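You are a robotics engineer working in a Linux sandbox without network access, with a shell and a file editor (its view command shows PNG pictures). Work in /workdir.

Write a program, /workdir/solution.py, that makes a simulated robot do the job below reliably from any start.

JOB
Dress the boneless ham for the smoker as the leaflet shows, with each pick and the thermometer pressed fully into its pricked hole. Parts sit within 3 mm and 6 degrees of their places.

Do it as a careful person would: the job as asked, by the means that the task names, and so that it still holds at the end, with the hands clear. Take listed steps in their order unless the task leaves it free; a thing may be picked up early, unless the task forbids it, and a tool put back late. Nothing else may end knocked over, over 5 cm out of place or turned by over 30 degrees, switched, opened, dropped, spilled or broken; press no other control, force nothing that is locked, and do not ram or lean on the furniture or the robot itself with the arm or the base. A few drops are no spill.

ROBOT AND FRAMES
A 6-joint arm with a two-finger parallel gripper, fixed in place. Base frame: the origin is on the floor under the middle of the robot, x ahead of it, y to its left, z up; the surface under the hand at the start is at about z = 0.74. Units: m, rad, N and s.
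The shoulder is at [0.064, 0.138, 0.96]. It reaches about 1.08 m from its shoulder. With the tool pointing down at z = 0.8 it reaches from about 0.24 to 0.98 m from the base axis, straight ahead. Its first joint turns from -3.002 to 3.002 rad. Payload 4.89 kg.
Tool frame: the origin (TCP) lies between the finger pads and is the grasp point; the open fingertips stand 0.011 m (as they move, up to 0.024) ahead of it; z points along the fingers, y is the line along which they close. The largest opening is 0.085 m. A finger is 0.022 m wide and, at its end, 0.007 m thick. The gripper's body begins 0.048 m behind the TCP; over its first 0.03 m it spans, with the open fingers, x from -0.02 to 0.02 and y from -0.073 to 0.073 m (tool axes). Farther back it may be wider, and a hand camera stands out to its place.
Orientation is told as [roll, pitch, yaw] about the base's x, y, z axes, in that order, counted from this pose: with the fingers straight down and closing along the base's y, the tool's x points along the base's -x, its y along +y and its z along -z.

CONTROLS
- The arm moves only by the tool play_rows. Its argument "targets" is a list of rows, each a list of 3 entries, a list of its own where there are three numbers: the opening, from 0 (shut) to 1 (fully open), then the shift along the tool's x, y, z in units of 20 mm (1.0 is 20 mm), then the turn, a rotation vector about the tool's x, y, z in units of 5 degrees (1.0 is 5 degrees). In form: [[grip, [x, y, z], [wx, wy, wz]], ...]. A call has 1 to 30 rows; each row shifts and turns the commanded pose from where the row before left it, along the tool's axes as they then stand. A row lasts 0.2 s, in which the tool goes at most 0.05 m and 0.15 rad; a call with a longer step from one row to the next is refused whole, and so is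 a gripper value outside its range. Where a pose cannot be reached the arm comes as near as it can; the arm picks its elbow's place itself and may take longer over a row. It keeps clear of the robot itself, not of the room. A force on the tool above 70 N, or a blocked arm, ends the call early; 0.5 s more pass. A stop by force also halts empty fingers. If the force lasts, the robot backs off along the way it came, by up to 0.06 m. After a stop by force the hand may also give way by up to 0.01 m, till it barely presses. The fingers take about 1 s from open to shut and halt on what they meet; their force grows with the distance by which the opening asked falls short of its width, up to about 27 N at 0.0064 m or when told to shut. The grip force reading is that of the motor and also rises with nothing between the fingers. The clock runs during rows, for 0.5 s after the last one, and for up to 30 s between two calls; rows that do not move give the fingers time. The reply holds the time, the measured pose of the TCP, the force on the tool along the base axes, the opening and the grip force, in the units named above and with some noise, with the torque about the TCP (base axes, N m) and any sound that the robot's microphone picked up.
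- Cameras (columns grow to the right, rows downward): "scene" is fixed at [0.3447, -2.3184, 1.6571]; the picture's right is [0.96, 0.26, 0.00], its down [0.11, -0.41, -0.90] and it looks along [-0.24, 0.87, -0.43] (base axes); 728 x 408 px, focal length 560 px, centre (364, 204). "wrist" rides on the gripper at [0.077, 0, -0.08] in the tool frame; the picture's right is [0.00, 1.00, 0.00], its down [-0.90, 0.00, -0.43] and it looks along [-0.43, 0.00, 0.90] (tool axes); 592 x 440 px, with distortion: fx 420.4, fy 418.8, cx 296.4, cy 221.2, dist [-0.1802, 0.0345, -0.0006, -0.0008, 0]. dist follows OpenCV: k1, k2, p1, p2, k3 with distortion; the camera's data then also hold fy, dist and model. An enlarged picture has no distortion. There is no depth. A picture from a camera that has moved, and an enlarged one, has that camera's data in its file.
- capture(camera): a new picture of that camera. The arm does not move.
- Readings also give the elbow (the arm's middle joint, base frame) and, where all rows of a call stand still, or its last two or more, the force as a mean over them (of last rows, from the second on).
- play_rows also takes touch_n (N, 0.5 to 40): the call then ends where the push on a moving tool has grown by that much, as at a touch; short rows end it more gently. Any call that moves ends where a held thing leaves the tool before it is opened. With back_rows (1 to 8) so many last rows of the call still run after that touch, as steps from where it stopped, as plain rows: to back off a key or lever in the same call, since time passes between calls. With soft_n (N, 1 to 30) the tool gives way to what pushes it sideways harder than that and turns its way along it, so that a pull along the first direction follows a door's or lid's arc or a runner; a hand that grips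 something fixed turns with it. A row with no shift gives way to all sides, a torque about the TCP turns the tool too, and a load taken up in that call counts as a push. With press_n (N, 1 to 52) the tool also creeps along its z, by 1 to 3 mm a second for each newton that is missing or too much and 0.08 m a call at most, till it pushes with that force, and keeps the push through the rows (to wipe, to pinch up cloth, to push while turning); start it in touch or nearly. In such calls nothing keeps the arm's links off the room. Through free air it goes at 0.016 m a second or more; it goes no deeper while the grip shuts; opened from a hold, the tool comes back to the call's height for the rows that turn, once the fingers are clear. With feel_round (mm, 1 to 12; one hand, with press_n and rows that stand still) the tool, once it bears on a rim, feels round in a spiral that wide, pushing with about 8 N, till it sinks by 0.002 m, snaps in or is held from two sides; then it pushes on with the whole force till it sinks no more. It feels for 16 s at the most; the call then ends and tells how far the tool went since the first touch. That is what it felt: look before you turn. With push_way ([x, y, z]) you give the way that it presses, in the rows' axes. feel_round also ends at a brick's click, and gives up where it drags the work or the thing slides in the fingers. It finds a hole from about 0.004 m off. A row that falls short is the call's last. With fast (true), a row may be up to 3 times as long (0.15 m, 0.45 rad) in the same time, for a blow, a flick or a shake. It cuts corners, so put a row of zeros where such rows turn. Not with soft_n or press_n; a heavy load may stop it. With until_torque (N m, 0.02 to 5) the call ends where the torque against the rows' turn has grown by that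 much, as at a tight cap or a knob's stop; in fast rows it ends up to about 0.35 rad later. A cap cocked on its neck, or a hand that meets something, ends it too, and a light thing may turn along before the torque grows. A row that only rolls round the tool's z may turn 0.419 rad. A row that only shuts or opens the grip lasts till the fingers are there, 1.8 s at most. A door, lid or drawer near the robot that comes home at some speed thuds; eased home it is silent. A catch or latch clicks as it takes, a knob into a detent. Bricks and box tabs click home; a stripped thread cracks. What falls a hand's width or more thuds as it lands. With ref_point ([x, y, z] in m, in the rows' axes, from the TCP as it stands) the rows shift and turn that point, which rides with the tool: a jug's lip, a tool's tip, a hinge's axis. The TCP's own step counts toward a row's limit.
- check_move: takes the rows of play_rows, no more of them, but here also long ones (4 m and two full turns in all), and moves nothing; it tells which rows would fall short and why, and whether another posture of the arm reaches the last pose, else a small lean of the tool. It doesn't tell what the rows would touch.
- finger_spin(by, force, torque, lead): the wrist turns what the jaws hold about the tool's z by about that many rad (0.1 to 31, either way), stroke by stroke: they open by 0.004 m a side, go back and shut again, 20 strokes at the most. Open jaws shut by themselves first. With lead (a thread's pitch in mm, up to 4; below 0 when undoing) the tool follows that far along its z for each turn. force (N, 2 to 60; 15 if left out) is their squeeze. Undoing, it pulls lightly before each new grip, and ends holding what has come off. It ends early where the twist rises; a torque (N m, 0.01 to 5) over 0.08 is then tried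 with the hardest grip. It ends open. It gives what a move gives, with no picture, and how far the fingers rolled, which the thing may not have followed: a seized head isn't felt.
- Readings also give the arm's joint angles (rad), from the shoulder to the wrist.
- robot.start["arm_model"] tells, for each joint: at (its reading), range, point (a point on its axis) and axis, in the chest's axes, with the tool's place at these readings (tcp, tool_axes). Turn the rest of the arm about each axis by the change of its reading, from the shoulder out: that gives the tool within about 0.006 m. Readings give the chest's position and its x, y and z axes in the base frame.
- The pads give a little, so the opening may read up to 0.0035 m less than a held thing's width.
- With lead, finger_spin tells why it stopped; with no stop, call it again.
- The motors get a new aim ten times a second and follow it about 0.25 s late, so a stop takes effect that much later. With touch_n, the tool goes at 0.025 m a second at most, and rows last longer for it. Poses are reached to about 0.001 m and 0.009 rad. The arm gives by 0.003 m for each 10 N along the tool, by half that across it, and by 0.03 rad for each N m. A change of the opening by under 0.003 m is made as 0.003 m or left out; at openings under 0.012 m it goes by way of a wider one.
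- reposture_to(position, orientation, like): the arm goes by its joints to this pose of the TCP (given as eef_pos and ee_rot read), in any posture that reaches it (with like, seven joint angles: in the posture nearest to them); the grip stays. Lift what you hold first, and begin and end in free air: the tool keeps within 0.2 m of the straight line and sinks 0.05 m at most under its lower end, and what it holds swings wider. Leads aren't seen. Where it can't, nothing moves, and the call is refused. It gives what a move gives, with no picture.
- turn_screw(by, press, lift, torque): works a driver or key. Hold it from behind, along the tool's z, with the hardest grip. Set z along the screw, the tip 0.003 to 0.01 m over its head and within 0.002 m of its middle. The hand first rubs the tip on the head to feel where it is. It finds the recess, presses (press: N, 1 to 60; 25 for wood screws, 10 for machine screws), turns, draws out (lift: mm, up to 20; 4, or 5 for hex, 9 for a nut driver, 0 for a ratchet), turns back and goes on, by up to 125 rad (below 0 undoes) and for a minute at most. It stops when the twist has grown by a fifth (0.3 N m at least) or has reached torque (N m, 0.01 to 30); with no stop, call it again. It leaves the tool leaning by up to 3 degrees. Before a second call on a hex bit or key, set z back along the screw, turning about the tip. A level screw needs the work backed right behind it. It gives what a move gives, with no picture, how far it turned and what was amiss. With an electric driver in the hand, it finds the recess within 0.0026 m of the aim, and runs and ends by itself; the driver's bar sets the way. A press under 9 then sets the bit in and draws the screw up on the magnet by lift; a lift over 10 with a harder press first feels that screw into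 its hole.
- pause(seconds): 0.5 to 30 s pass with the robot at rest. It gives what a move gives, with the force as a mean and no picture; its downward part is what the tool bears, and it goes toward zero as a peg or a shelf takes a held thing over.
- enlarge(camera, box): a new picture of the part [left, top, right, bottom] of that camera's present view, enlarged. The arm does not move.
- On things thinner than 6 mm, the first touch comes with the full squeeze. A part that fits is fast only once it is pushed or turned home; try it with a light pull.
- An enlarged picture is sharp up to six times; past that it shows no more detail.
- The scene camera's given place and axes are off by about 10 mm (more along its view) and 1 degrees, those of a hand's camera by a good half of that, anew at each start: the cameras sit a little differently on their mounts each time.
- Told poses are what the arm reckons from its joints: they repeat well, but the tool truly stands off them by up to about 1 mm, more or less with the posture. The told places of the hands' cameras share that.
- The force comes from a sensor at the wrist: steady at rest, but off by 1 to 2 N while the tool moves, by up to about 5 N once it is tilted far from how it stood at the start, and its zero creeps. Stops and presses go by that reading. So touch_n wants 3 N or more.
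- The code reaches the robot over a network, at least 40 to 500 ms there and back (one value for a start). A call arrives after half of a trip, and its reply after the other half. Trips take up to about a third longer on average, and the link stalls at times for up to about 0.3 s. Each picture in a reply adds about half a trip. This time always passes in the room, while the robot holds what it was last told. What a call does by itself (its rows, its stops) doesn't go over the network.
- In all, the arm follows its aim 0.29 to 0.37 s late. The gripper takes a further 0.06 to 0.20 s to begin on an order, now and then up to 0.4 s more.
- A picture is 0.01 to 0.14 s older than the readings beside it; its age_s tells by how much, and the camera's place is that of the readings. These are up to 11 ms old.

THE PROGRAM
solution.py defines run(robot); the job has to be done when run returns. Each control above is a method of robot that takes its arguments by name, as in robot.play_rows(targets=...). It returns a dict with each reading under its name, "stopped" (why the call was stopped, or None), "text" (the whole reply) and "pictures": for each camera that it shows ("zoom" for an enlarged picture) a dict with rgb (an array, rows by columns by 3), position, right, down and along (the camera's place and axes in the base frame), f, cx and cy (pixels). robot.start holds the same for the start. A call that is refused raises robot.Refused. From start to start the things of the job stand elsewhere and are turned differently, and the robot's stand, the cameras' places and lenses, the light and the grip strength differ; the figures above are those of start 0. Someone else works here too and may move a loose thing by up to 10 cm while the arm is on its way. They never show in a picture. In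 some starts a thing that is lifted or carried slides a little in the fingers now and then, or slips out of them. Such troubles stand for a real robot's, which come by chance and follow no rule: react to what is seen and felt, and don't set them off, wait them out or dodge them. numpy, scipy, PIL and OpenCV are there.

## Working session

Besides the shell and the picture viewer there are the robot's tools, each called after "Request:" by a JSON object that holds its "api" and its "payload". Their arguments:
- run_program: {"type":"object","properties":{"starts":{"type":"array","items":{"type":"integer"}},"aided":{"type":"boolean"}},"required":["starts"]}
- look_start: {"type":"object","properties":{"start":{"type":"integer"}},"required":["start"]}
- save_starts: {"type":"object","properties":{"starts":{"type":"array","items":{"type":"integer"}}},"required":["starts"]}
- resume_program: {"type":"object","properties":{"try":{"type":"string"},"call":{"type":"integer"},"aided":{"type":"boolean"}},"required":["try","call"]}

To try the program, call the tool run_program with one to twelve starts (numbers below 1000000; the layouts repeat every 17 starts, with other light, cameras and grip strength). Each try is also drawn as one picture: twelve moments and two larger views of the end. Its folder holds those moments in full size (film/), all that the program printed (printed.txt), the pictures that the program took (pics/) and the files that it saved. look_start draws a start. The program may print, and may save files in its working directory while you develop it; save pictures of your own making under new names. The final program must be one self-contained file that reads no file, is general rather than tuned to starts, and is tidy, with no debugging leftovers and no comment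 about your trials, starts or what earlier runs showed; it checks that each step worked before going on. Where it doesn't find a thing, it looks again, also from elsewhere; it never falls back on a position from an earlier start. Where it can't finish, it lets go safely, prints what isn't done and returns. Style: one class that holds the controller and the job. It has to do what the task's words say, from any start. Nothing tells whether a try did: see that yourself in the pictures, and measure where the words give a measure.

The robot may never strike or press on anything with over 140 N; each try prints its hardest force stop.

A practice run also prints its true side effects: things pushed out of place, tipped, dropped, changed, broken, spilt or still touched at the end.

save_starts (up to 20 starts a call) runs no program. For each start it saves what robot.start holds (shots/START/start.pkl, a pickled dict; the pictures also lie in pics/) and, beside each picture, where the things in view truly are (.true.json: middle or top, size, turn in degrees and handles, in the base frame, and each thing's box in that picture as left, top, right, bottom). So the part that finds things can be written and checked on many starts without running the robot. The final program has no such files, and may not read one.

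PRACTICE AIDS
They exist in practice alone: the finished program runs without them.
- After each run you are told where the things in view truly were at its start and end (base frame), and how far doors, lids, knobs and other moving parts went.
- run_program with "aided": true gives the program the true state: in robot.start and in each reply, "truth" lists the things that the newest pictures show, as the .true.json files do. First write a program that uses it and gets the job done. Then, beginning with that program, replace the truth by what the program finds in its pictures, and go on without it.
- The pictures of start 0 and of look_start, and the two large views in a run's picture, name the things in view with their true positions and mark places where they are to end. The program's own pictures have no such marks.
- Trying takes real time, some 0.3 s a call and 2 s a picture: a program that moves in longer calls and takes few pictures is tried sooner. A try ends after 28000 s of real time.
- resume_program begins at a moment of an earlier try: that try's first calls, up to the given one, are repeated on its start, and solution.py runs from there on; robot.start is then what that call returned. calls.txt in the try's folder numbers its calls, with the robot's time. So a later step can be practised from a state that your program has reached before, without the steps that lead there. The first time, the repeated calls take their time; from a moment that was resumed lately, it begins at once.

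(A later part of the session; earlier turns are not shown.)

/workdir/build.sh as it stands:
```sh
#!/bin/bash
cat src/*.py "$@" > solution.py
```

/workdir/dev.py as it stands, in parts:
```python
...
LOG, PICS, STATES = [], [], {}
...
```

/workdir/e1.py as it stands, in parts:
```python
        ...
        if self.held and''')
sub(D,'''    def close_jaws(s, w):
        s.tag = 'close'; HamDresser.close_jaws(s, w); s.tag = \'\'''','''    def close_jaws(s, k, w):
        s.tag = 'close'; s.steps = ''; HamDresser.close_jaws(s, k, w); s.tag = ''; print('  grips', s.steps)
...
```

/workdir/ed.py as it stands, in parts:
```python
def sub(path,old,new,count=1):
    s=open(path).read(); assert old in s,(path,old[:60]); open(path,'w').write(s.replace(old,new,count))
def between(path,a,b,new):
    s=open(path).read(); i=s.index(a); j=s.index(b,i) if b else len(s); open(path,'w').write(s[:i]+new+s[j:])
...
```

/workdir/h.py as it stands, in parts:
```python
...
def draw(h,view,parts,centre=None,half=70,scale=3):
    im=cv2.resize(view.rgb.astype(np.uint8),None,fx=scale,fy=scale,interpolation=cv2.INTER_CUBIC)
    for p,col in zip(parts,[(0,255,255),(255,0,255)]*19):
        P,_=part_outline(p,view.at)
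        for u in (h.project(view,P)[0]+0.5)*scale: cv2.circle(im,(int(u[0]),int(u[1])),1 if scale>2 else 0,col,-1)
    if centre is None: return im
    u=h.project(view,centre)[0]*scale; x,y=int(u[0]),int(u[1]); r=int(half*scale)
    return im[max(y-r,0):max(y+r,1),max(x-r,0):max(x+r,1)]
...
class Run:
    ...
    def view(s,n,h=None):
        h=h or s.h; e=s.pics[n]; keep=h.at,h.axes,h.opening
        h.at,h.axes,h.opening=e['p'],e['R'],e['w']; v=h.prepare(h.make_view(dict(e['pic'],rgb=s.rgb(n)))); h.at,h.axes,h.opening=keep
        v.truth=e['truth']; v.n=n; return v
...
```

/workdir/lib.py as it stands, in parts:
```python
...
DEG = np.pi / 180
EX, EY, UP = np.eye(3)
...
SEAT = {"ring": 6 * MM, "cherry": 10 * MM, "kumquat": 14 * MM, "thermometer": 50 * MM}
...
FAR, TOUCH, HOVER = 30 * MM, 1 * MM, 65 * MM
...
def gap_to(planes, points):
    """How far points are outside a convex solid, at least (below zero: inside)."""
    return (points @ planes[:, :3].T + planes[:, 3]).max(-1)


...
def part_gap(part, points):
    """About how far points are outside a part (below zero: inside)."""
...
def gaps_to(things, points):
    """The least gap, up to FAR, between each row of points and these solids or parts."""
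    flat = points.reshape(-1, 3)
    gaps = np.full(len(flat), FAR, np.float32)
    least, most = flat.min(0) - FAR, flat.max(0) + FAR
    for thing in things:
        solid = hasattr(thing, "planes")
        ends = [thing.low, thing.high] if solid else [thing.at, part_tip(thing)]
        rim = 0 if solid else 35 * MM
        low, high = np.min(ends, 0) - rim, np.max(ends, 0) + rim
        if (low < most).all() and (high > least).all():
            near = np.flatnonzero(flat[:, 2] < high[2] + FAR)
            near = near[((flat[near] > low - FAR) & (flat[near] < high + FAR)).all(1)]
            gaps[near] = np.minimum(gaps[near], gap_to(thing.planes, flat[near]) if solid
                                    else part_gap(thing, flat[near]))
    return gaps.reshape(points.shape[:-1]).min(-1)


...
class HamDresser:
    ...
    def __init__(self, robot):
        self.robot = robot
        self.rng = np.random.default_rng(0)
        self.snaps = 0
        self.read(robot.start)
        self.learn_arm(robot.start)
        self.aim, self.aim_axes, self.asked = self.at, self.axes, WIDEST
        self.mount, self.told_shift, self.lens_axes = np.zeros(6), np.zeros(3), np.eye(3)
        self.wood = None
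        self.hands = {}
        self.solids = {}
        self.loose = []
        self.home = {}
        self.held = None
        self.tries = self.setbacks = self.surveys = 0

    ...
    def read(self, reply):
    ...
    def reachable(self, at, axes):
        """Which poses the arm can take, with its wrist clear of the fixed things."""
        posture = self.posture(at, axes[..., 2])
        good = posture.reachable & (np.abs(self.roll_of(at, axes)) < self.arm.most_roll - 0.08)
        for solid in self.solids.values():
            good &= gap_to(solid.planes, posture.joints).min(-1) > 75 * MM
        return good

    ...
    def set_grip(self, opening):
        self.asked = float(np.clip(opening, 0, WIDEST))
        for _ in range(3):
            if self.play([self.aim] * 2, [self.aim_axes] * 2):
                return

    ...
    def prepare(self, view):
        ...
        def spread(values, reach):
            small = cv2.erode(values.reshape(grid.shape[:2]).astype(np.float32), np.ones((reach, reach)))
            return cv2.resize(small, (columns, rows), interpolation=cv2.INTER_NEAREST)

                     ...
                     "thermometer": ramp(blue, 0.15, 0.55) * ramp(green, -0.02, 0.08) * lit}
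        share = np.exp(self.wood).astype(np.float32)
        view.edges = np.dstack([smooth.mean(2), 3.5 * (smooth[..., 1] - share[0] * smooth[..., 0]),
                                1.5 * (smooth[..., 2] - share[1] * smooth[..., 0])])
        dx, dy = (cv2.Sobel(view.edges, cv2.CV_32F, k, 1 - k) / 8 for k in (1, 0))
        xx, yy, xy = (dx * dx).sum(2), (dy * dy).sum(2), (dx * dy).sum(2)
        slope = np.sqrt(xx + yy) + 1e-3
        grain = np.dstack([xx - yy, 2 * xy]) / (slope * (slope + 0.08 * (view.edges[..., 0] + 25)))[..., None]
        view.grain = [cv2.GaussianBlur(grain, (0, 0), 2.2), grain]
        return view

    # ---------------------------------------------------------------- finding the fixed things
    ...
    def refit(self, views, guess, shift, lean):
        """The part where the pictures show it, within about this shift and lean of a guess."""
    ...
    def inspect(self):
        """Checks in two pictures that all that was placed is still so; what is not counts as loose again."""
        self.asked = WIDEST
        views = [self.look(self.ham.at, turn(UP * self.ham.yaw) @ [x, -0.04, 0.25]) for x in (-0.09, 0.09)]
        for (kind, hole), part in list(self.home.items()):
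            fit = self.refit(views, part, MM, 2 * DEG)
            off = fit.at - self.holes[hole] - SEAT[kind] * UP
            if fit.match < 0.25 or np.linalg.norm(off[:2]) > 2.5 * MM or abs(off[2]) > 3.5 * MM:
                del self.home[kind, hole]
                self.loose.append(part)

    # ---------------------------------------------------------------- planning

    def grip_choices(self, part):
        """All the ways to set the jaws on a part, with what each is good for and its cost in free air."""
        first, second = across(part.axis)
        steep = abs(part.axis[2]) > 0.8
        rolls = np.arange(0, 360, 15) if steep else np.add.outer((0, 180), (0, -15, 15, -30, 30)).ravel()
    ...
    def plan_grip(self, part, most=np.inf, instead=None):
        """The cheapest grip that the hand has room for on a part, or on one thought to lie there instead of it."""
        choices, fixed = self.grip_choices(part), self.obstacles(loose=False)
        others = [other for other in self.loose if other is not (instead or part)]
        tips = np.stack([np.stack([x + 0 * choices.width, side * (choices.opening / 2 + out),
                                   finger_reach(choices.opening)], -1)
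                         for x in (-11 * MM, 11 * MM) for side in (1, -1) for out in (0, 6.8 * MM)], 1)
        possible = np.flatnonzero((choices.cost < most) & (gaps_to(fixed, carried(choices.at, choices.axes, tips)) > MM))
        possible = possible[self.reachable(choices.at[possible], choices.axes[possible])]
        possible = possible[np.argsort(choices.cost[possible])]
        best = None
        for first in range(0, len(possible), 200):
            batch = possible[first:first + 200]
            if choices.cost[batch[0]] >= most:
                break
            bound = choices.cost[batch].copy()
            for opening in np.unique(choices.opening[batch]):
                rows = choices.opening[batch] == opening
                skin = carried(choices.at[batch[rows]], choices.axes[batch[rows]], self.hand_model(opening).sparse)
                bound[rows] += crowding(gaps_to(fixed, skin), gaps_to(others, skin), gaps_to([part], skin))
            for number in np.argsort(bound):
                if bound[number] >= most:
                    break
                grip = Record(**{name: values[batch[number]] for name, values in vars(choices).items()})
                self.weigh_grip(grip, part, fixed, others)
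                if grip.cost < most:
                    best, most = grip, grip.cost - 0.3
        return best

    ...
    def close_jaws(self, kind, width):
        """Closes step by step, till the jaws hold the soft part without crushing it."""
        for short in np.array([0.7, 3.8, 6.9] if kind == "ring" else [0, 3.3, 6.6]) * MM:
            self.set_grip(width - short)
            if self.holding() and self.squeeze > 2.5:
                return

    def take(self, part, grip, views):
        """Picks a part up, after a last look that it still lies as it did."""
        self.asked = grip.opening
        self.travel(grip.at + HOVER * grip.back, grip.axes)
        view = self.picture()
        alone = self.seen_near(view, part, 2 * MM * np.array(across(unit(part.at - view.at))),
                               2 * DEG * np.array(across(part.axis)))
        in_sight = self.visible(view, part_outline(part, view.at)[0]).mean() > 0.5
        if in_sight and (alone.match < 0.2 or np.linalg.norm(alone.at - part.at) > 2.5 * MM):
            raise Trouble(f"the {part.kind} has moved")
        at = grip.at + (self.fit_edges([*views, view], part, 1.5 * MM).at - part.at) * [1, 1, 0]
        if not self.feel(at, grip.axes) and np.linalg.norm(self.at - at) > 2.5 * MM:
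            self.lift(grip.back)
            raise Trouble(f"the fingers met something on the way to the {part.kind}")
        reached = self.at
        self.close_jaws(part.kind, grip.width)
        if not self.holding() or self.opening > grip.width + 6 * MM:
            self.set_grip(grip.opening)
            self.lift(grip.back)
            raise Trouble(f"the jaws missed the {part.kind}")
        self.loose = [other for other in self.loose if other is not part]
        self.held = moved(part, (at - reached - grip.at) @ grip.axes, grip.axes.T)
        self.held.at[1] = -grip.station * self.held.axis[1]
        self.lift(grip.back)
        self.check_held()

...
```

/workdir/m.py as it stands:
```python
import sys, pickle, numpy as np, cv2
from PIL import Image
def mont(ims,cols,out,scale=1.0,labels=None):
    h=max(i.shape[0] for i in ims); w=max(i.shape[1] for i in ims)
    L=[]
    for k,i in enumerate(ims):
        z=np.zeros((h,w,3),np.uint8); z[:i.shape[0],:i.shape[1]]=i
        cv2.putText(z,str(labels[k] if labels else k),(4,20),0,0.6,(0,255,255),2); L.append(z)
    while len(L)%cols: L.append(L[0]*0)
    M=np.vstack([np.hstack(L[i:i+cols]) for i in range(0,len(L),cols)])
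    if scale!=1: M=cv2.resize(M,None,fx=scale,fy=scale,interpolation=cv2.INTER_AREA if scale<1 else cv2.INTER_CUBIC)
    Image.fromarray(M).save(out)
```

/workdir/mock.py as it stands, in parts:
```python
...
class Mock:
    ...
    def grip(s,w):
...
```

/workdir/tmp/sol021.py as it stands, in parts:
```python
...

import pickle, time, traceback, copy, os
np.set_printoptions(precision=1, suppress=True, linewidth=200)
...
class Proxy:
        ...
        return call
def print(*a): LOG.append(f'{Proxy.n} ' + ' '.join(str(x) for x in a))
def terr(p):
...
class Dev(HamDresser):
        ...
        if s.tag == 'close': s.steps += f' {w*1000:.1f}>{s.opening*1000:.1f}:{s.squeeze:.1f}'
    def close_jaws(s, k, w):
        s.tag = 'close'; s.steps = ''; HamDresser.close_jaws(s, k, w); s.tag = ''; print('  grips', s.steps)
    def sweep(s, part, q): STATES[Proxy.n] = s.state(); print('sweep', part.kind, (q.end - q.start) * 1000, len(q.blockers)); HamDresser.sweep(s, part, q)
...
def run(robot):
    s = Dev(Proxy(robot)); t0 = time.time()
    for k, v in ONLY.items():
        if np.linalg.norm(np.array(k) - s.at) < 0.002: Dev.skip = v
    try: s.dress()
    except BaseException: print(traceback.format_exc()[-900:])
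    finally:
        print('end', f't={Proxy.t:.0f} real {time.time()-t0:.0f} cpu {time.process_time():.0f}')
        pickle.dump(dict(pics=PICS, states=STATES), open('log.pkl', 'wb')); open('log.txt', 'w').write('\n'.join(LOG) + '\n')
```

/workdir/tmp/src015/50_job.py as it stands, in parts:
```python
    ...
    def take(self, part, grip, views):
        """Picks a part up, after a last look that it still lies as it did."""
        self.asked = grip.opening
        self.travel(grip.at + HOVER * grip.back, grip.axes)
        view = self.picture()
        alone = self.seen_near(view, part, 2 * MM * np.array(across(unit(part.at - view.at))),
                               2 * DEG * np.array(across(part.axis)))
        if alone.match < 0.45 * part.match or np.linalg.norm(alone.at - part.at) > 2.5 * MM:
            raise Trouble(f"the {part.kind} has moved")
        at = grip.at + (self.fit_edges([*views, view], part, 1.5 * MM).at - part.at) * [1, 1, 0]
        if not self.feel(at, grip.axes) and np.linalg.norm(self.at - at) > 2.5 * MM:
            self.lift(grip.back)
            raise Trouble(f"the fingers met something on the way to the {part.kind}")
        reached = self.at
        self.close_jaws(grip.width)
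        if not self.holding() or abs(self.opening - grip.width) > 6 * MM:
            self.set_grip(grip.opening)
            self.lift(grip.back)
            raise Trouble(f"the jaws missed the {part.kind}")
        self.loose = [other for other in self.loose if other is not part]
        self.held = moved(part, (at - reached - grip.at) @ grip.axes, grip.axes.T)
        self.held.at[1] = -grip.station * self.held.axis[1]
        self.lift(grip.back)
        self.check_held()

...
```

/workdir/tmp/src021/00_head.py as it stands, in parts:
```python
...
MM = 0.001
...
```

```bash
cd /workdir && grep -n "clear\b\|\.rgb\|off_leaflet" src/*.py | grep -v '"""' | cut -c1-150; python3 - <<'E'
import re,glob,numpy as np
D={}
for f in glob.glob('/workdir/runs/021_start*/log.txt'):
    if 'start20' in f or 'start14' in f: continue
    for l in open(f):
        if ' inspect ' in l:
            for k,m,v in re.findall(r'([rckt])([\d.]+)\[([^\]]*)\]',l):
                v=[float(x) for x in v.split()]; D.setdefault(k,[]).append([float(m),np.hypot(*v[:2]),v[2]])
for k,v in D.items():
    v=np.array(v); print(k,len(v),'match',np.percentile(v[:,0],[0,5,50]).round(2),'xy',np.percentile(v[:,1],[50,95,100]).round(1),'z',np.percentile(v[:,2],[0,50,100]).round(1))
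E
grep -h released runs/021_start*/log.txt | grep "tilt 0" | head -30 | cut -c1-120
```

```text
src/10_move.py:205:            raise Trouble("there is no clear way for the arm")
src/20_see.py:65:        colours = np.vstack([self.sample(view, view.rgb, spots) for view in views])
src/20_see.py:71:        rows, columns = view.rgb.shape[:2]
src/20_see.py:83:        view.clear = spread(np.isinf(hand), 7)
src/20_see.py:85:        view.off_leaflet = spread(behind != "leaflet", 5)
src/20_see.py:86:        smooth = cv2.GaussianBlur(view.rgb, (0, 0), 0.8)
src/20_see.py:90:        lit = np.clip(smooth[..., 0] / 40 - 0.2, 0, 1) * view.clear
src/20_see.py:110:        red, blue = (cv2.GaussianBlur(view.rgb[..., k], (0, 0), 0.6) for k in (0, 2))
src/20_see.py:202:            red = np.log(view.rgb[..., 0] + 10)
src/20_see.py:220:            logs = np.log(cv2.GaussianBlur(view.rgb, (0, 0), 1.2) + 5)
src/25_parts.py:46:        image = view.maps[kind] * view.off_leaflet
src/40_plan.py:164:        clear = []
src/40_plan.py:173:                clear.append(pose)
src/40_plan.py:176:                if len(clear) > 30:
src/40_plan.py:178:        if not clear:
src/40_plan.py:180:        return clear[0]
r 144 match [0.51 0.55 0.63] xy [0.4 1.  1.3] z [-0.7  0.   1.1]
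c 108 match [0.53 0.54 0.59] xy [0.3 0.7 1.1] z [-1.9 -0.8  1.4]
k 72 match [0.49 0.5  0.53] xy [0.3 0.5 0.7] z [-1.1 -0.2  1. ]
t 9 match [0.56 0.56 0.57] xy [0.9 1.4 1.4] z [-0.7 -0.4 -0.1]
82 released m0.60 off [-0.3  0.8  0. ] letgo [0.2 0.8 2.1] err [-0.7  0.3  0.5] dtilt 1 tilt 0
101 released m0.60 off [-0.5  0.5  0. ] letgo [-0.3  0.9  1.8] err [-0.6 -0.4  0.3] dtilt 1 tilt 0
120 released m0.61 off [-0.8 -0.2  0. ] letgo [-0.4 -0.3  2. ] err [ 0.2 -0.4  0.4] dtilt 1 tilt 0
140 released m0.61 off [-0.8 -1.   0. ] letgo [-0.6 -0.1  2. ] err [-0.5 -0.6  0.4] dtilt 1 tilt 0
168 released m0.45 off [0.7 0.1 0.3] letgo [-0.  -0.3 17.8] err [ 0.3 -0.4 -0.2] dtilt 0 tilt 0
216 released m0.44 off [0.4 0.6 0.2] letgo [ 0.2  0.7 18. ] err [ 1.4  0.8 -0.5] dtilt 1 tilt 0
248 released m0.47 off [-0.2  0.1  0.6] letgo [ 0.5  0.4 18.2] err [-0.3 -0.3  0. ] dtilt 1 tilt 0
309 released m0.47 off [ 0.5  0.3 -0.9] letgo [-1.7  0.2 18. ] err [ 0.4 -0.2 -1.5] dtilt 2 tilt 0
344 released m0.47 off [0.3 0.  0.9] letgo [-0.6 -0.1 18.4] err [0.9 0.2 0.3] dtilt 0 tilt 0
384 released m0.49 off [0.4 0.3 0. ] letgo [-2.1 -1.4 18. ] err [ 1.1  0.1 -0.6] dtilt 0 tilt 0
415 released m0.40 off [ 0.4 -0.1  0.6] letgo [ 0.  -0.1 17.9] err [ 0.6 -0.1 -0. ] dtilt 1 tilt 0
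447 released m0.46 off [0.5 0.3 0.2] letgo [-0.1 -0.7 18.2] err [ 0.7 -0.2 -0.5] dtilt 1 tilt 0
46 released m0.60 off [ 0.8  0.6 -0. ] letgo [0.5 0.3 2.1] err [-0.2 -1.  -0.9] dtilt 1 tilt 0
73 released m0.55 off [0.3 2.3 0.7] letgo [0.3 0.  4. ] err [-1.1 -1.  -0.2] dtilt 1 tilt 0
114 released m0.36 off [-1.4  0.8  0. ] letgo [0.2 0.4 2.5] err [-2.9 -0.5 -1. ] dtilt 2 tilt 0
140 released m0.56 off [-2.6  1.1  0.4] letgo [-0.3  1.   2.2] err [-1.1 -1.  -0.1] dtilt 2 tilt 0
217 released m0.61 off [-0.2 -0.5 -0. ] letgo [ 0.2 -0.2  1.7] err [-1.1 -2.2 -0.4] dtilt 0 tilt 0
249 released m0.37 off [ 1.4  0.8 -0.2] letgo [0.3 0.3 2.1] err [-1.   0.7 -0.7] dtilt 0 tilt 0
282 released m0.44 off [1.1 0.4 1.6] letgo [ 1.8  1.9 17.7] err [ 0.3  0.  -0.2] dtilt 2 tilt 0
337 released m0.34 off [-0.6 -0.5  2.6] letgo [-0.8  4.3 17.3] err [-2.3 -2.5  0.6] dtilt 5 tilt 0
370 released m0.43 off [0.7 0.6 0.5] letgo [ 1.5  2.1 23.4] err [-0.8 -0.5 -1. ] dtilt 1 tilt 0
431 released m0.36 off [-0.7  1.4  1.4] letgo [ 1.1  0.6 17.6] err [-1.6 -0.4 -0. ] dtilt 0 tilt 0
464 released m0.39 off [0.4 1.2 1.9] letgo [ 1.   0.3 17.4] err [-0.6  0.  -0.1] dtilt 0 tilt 0
495 released m0.44 off [1.  0.2 0.9] letgo [-0.2 -0.4 18.6] err [ 0.2 -0.7 -0.8] dtilt 2 tilt 0
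526 released m0.41 off [0.3 0.9 1.1] letgo [ 0.   0.2 17.5] err [-0.6 -0.1 -0.7] dtilt 2 tilt 0
557 released m0.46 off [ 0.7  0.7 -0.5] letgo [ 0.5 -0.6 18.5] err [-0.3 -0.5 -1.9] dtilt 0 tilt 0
603 released m0.49 off [-0.1  0.8 26.8] letgo [ 0.4  0.8 27.9] err [-2.3  0.7 -1.8] dtilt 0 tilt 1
49 released m0.61 off [-0.1 -0.8 -0. ] letgo [ 0.1 -0.6  0.3] err [-1.   0.  -0.6] dtilt 1 tilt 0
68 released m0.61 off [-1.4 -1.   0. ] letgo [-0.7 -0.4  0.6] err [-1.  -0.4 -0.5] dtilt 1 tilt 0
87 released m0.59 off [ 0.  -0.4  0. ] letgo [0.2 0.1 2.3] err [-1.7 -0.2 -0.4] dtilt 1 tilt 0
```

```bash
cd /workdir && cat ed.py && cat > tmp/e.py <<'E'
import sys; sys.path.insert(0,'/workdir')
from ed import *
between(J,'    def close_jaws(','    def take(','''    def close_jaws(self, width):
        """Closes on a part in one stroke: firmly, as the jaws hunt on a soft thing that they barely meet."""
        self.set_grip(width - (7 if width > 60 * MM else 4.7) * MM)

''')
E
sed -n 1,20p ed.py
```

```text
def sub(path,old,new,count=1):
    s=open(path).read(); assert old in s,(path,old[:60]); open(path,'w').write(s.replace(old,new,count))
def between(path,a,b,new):
    s=open(path).read(); i=s.index(a); j=s.index(b,i) if b else len(s); open(path,'w').write(s[:i]+new+s[j:])
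H,M,S,P,L,N,J,D='src/00_head.py','src/10_move.py','src/20_see.py','src/25_parts.py','src/30_look.py','src/40_plan.py','src/50_job.py','dev.py'
def sub(path,old,new,count=1):
    s=open(path).read(); assert old in s,(path,old[:60]); open(path,'w').write(s.replace(old,new,count))
def between(path,a,b,new):
    s=open(path).read(); i=s.index(a); j=s.index(b,i) if b else len(s); open(path,'w').write(s[:i]+new+s[j:])
H,M,S,P,L,N,J,D='src/00_head.py','src/10_move.py','src/20_see.py','src/25_parts.py','src/30_look.py','src/40_plan.py','src/50_job.py','dev.py'
```

```bash
cd /workdir && cat > tmp/e.py <<'E'
import sys; sys.path.insert(0,'/workdir')
from ed import *
between(J,'    def close_jaws(','    def take(','''    def close_jaws(self, width):
        """Closes in one stroke, to a firm hold that stays well short of crushing the food."""
        self.set_grip(width - (7 if width > 60 * MM else 4.7) * MM)

''')
sub(J,'self.close_jaws(part.kind, grip.width)','self.close_jaws(grip.width)')
sub(D,"def close_jaws(s, k, w):","def close_jaws(s, w):"); sub(D,"HamDresser.close_jaws(s, k, w)","HamDresser.close_jaws(s, w)")
# memory
sub(S,'''        view.clear = spread(np.isinf(hand), 7)
''','')
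sub(S,'* view.clear','* spread(np.isinf(hand), 7)')
sub(S,'view.off_leaflet = spread(behind != "leaflet", 5)','view.off_leaflet = spread(behind != "leaflet", 5) > 0')
sub(S,'''        view.grain = [cv2.GaussianBlur(grain, (0, 0), 2.2), grain]
''','''        view.grain = [cv2.GaussianBlur(grain, (0, 0), 2.2), grain]
        del view.rgb
''')
sub(H,'''            near = near[((flat[near] > low - FAR) & (flat[near] < high + FAR)).all(1)]
            gaps[near] = np.minimum(gaps[near], gap_to(thing.planes, flat[near]) if solid
                                    else part_gap(thing, flat[near]))
''','''            near = near[((flat[near] > low - FAR) & (flat[near] < high + FAR)).all(1)]
            for rows in np.array_split(near, len(near) // 10000 + 1):
                gaps[rows] = np.minimum(gaps[rows], gap_to(thing.planes, flat[rows]) if solid
                                        else part_gap(thing, flat[rows]))
''')
between(L,'''        for (kind, hole), part in list(self.home.items()):''',None,'''        for (kind, hole), part in list(self.home.items()):
            fit = self.refit(views, part, MM, 2 * DEG)
            off = fit.at - self.holes[hole] - SEAT[kind] * UP
            most = (2.5 if kind == "ring" else 4.5) * MM
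            if fit.match > 0.25 and np.linalg.norm(off[:2]) < most and abs(off[2]) < 3.5 * MM:
                continue
            self.doubted.append((kind, hole))
            if self.doubted.count((kind, hole)) > 2:
                print(f"The {kind} at hole {hole} still looks out of place.")
            else:
                del self.home[kind, hole]
                self.loose.append(part)
''')
sub(M if False else H,'''        self.home = {}
''','''        self.home = {}
        self.doubted = []
''')
sub(D,"import pickle, time, traceback, copy, os","import pickle, time, traceback, copy, os, resource, faulthandler\nfaulthandler.enable(open('fault.txt', 'w'))")
sub(D,"def print(*a): LOG.append(f'{Proxy.n} ' + ' '.join(str(x) for x in a))","def print(*a): LOG.append(f'{Proxy.n} ' + ' '.join(str(x) for x in a)); open('log.txt', 'a').write(LOG[-1] + '\\n')")
sub(D,"cpu {time.process_time():.0f}')","cpu {time.process_time():.0f} mem {resource.getrusage(0).ru_maxrss//1024}')")
E
python3 tmp/e.py && sed -i 's/^    im=cv2.resize(view.rgb/    im=cv2.resize(view.keep/; s/v=h.prepare(h.make_view(dict(e\[.pic.\],rgb=s.rgb(n))));/v=h.prepare(h.make_view(dict(e["pic"],rgb=s.rgb(n)))); v.keep=s.rgb(n);/' h.py && sed -i 's/^h.find_board(V\[4:\]).*$//' t33.py && export OMP_NUM_THREADS=1 && python3 t33.py; grep -n "def close_jaws\|set_grip\|class\|def play_rows" mock.py | head -20
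```

```text
17:class Mock:
18:    class Refused(Exception): pass
35:    def play_rows(s,targets,touch_n=None):Traceback (most recent call last):
  File "/workdir/tmp/e.py", line 40, in <module>
    sub(M if False else H,'''        self.home = {}
    ~~~^^^^^^^^^^^^^^^^^^^^^^^^^^^^^^^^^^^^^^^^^^^^
    ''','''        self.home = {}
    ^^^^^^^^^^^^^^^^^^^^^^^^^^^^^
            self.doubted = []
            ^^^^^^^^^^^^^^^^^
    ''')
    ^^^^
  File "/workdir/ed.py", line 2, in sub
    s=open(path).read(); assert old in s,(path,old[:60]); open(path,'w').write(s.replace(old,new,count))
                                ^^^^^^^^
AssertionError: ('src/00_head.py', '        self.home = {}\n')
```

```bash
cd /workdir && python3 - <<'E'
s=open('tmp/e.py').read()
i=s.index('sub(M if False else H'); open('tmp/e.py','w').write("import sys; sys.path.insert(0,'/workdir')\nfrom ed import *\n"+s[i:].replace('M if False else H','M'))
E
python3 tmp/e.py && sed -i 's/^    im=cv2.resize(view.rgb/    im=cv2.resize(view.keep/; s/v=h.prepare(h.make_view(dict(e\[.pic.\],rgb=s.rgb(n))));/v=h.prepare(h.make_view(dict(e["pic"],rgb=s.rgb(n)))); v.keep=s.rgb(n);/' h.py && sed -i 's/^h.find_board(V\[4:\]).*$//' t33.py && export OMP_NUM_THREADS=1 && python3 t33.py; sed -n 17,75p mock.py | cut -c1-200
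```

```text
start 100 100 1
view 153 150 1
view 190 169 1
views 359 337 4
{'depth': 1.0, 'off_leaflet': 0.3, 'stripes': 3.1, 'maps': 4.2, 'edges': 3.1, 'grain': 4.2, 'keep': 0.8}
parts 378 338 18
grip 378 346 18
grip 415 355 19
grip 555 383 20
grip 555 382 21
sweep 589 384 73
class Mock:
    class Refused(Exception): pass
    def __init__(s,seed):
        s.rng=rng=np.random.default_rng(seed); st=pickle.load(open(f'shots/{seed%17}/start.pkl','rb')); s.start=st; s.cam=st['pictures']['wrist']
        s.g=g=HamDresser(Record(start=st)); g.table=0.74; c=np.array([rng.uniform(.39,.54),0]); c[1]=.85-c[0]+rng.uniform(-.07,.08); yaw=-45*DEG
        g.ham=Record(at=np.r_[c,.842],yaw=yaw); g.holes=g.ham.at+HAM_HOLES@turn(UP*yaw).T; g.board=np.r_[c-0.007,yaw]; g.leaflet=np.r_[g.on_board(rng.uniform(-.08,.06),0.2)[:2],yaw+rng.uniform(-.14,.1
        s.at,s.axes,s.w,s.asked,s.t=g.at,g.axes,0.085,0.085,0; s.parts=[]; s.held=None; s.mount=rng.normal(size=6)*0.005; s.F=np.zeros(3); s.text=''
        for kind,hs in STEPS:
            for _ in hs:
                while True:
                    u,v=(rng.uniform(-.4,-.19),rng.uniform(-.15,.15)) if kind=='ring' else (rng.uniform(.12,.45),rng.uniform(-.21,.18))
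                    p=Record(kind=kind,at=g.on_board(u,v),axis=heading(rng.uniform(0,7)),seated=False); rest(g,p)
                    if gaps_to([g.solids['ham'],g.solids['leaflet']]+s.parts,part_skin(p)[None])[0]>0.002 and p.at[2]<(0.775 if kind!='thermometer' else 0.82) and abs(p.axis[2])<(1.1 if kind=='ring' e
                s.parts.append(p)
    def reply(s,stopped=None):
        e=Rotation.from_matrix(s.axes@TOOL_DOWN).as_euler('xyz'); t,s.text=s.text,''
        return dict(eef_pos=s.at.copy(),ee_rot=e,ft_force=s.F,grip_width=s.w,finger_force=6.0 if s.held else 0,stopped=stopped,text=t,time_s=s.t)
    def pause(s,seconds): s.t+=seconds+0.5; return s.reply()
    def play_rows(s,targets,touch_n=None):
        assert 1<=len(targets)<=30; s.t+=1; s.F=np.zeros(3); g=s.g
        for grip,d,r in targets:
            d=np.array(d)*0.02; r=np.array(r)*5*DEG
            if np.linalg.norm(d)>0.05 or np.linalg.norm(r)>0.15 or not 0<=grip<=1: raise s.Refused(f'step {d} {r}')
            s.t+=max(0.2,np.linalg.norm(d)/0.025 if touch_n else 0)
            s.at=s.at+s.axes@d; s.axes=s.axes@turn(r); s.grip(grip*0.085)
            if not g.posture(s.at,s.axes[:,2]).reachable or abs(g.roll_of(s.at,s.axes))>3.002: X.print('  MOCK unreachable')
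            hand=carried(s.at[None],s.axes[None],g.hand_model(s.w).dense)
            if s.held:
                p,loc=s.held; q=moved(loc,s.at,s.axes); p.at,p.axis=q.at,q.axis
                if p.kind in PICKS and np.linalg.norm(r)>0.01 and touch_n and np.linalg.norm(d)<0.004 and p.at[2]<0.83: loc.axis=turn(-r)@loc.axis
                tip=part_tip(p)
                if p.kind!='ring' and touch_n and tip[2]<0.842 and p.at[2]>0.845 and np.linalg.norm(tip-g.ham.at)<0.1 and np.linalg.norm((g.holes-tip)[:,:2],axis=1).min()>0.0023 and d@s.axes[2]<0: s.F
            for p in s.parts:
                if s.w<0.003 and hasattr(p,'hole') and gaps_to([p],hand)[0]<-0.0005 and touch_n:
                    s.F=UP*touch_n; p.at=g.holes[p.hole]+SEAT[p.kind]*UP; s.text='' if p.seated else 'heard: snap'; p.seated=True; return s.reply('touch')
            if s.w<0.003 and touch_n and abs((s.axes@d)[2])<1e-4 if 0 else s.w<0.003 and touch_n and np.linalg.norm(d[:2])>0.002:
                for p in s.parts:
                    for _ in range(10):
                        if gaps_to([p],hand)[0]<0: p.at=p.at+unit((s.axes@d)*[1,1,0])*0.001; p.swept=True
            elif s.w<0.003 and not touch_n:
                for p in s.parts:
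                    if getattr(p,'swept',0): p.swept=False; rest(g,p)
            others=[p for p in s.parts if not(s.held and p is s.held[0])]
            if gaps_to(g.solids.values(),hand)[0]<-0.0005: X.print('  MOCK hit fixed',gaps_to(g.solids.values(),hand)*1000); 
            elif gaps_to(others,hand)[0]<-0.002: X.print('  MOCK hit part',gaps_to(others,hand)*1000)
        return s.reply()
    def grip(s,w):
        if w==s.asked: return
        s.asked=w; g=s.g
        if s.held and w<s.w: return
        if s.held:
            p=s.held[0]; s.held=None; off=np.linalg.norm((g.holes-part_tip(p))[:,:2],axis=1)
            if p.kind!='ring' and off.min()<0.0025 and p.axis[2]<-0.95: p.hole=off.argmin(); p.at=g.holes[p.hole]+(SEAT[p.kind]+MM)*UP; p.axis=-UP
            else: rest(g,p)
        s.w=w
        for p in s.parts:
            S=(part_skin(p,0.001)-s.at)@s.axes if np.linalg.norm(p.at-s.at)<0.08 else np.ones((1,3)); S=S[(abs(S[:,0])<0.011)&(S[:,2]<finger_reach(w))&(S[:,2]>-0.02)&(abs(S[:,1])<0.045)]
            if len(S) and np.ptp(S[:,1])>w+0.001 and w>0 and np.ptp(S[:,1])<w+0.01 and abs(S[:,1].max()+S[:,1].min())<0.016:
                loc=moved(p,-s.at@s.axes,s.axes.T); loc.at[1]-=(S[:,1].max()+S[:,1].min())/2; s.held=(p,loc); s.w=np.ptp(S[:,1])-0.0005; break
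```

```bash
cd /workdir && cat > tmp/e.py <<'E'
import sys; sys.path.insert(0,'/workdir')
from ed import *
sub(N,'''        possible = possible[self.reachable(choices.at[possible], choices.axes[possible])]
''','')
sub(N,'''            bound = choices.cost[batch].copy()
            for opening in np.unique(choices.opening[batch]):
                rows = choices.opening[batch] == opening
''','''            bound = np.where(self.reachable(choices.at[batch], choices.axes[batch]), choices.cost[batch], np.inf)
            for opening in np.unique(choices.opening[batch[bound < most]]):
                rows = (choices.opening[batch] == opening) & (bound < most)
''')
E
python3 tmp/e.py; export OMP_NUM_THREADS=1; sed -i 's/^h.plan_sweep.*$//' t33.py; python3 t33.py | tail -5; (timeout 560 python3 mock.py 3 > tmp/m3.txt 2>&1 &) ; timeout 560 python3 mock.py 8 > tmp/m8.txt 2>&1; sleep 20; tail -n 4 tmp/m3.txt tmp/m8.txt | cut -c1-250
```

```text
parts 378 338 15
grip 378 339 15
grip 378 355 15
grip 383 351 16
grip 383 355 16
==> tmp/m3.txt <==
3
  382 The ham is dressed.
  384 end t=866 real 139 cpu 184 mem 375

==> tmp/m8.txt <==
8
  367 The ham is dressed.
  369 end t=826 real 118 cpu 186 mem 361
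```

```bash
cd /workdir && rm -f log.txt fault.txt; ./build.sh dev.py && rm -rf tmp/src035 && cp -r src tmp/src035 && cp solution.py tmp/sol035.py
```

```text
(no output)
```

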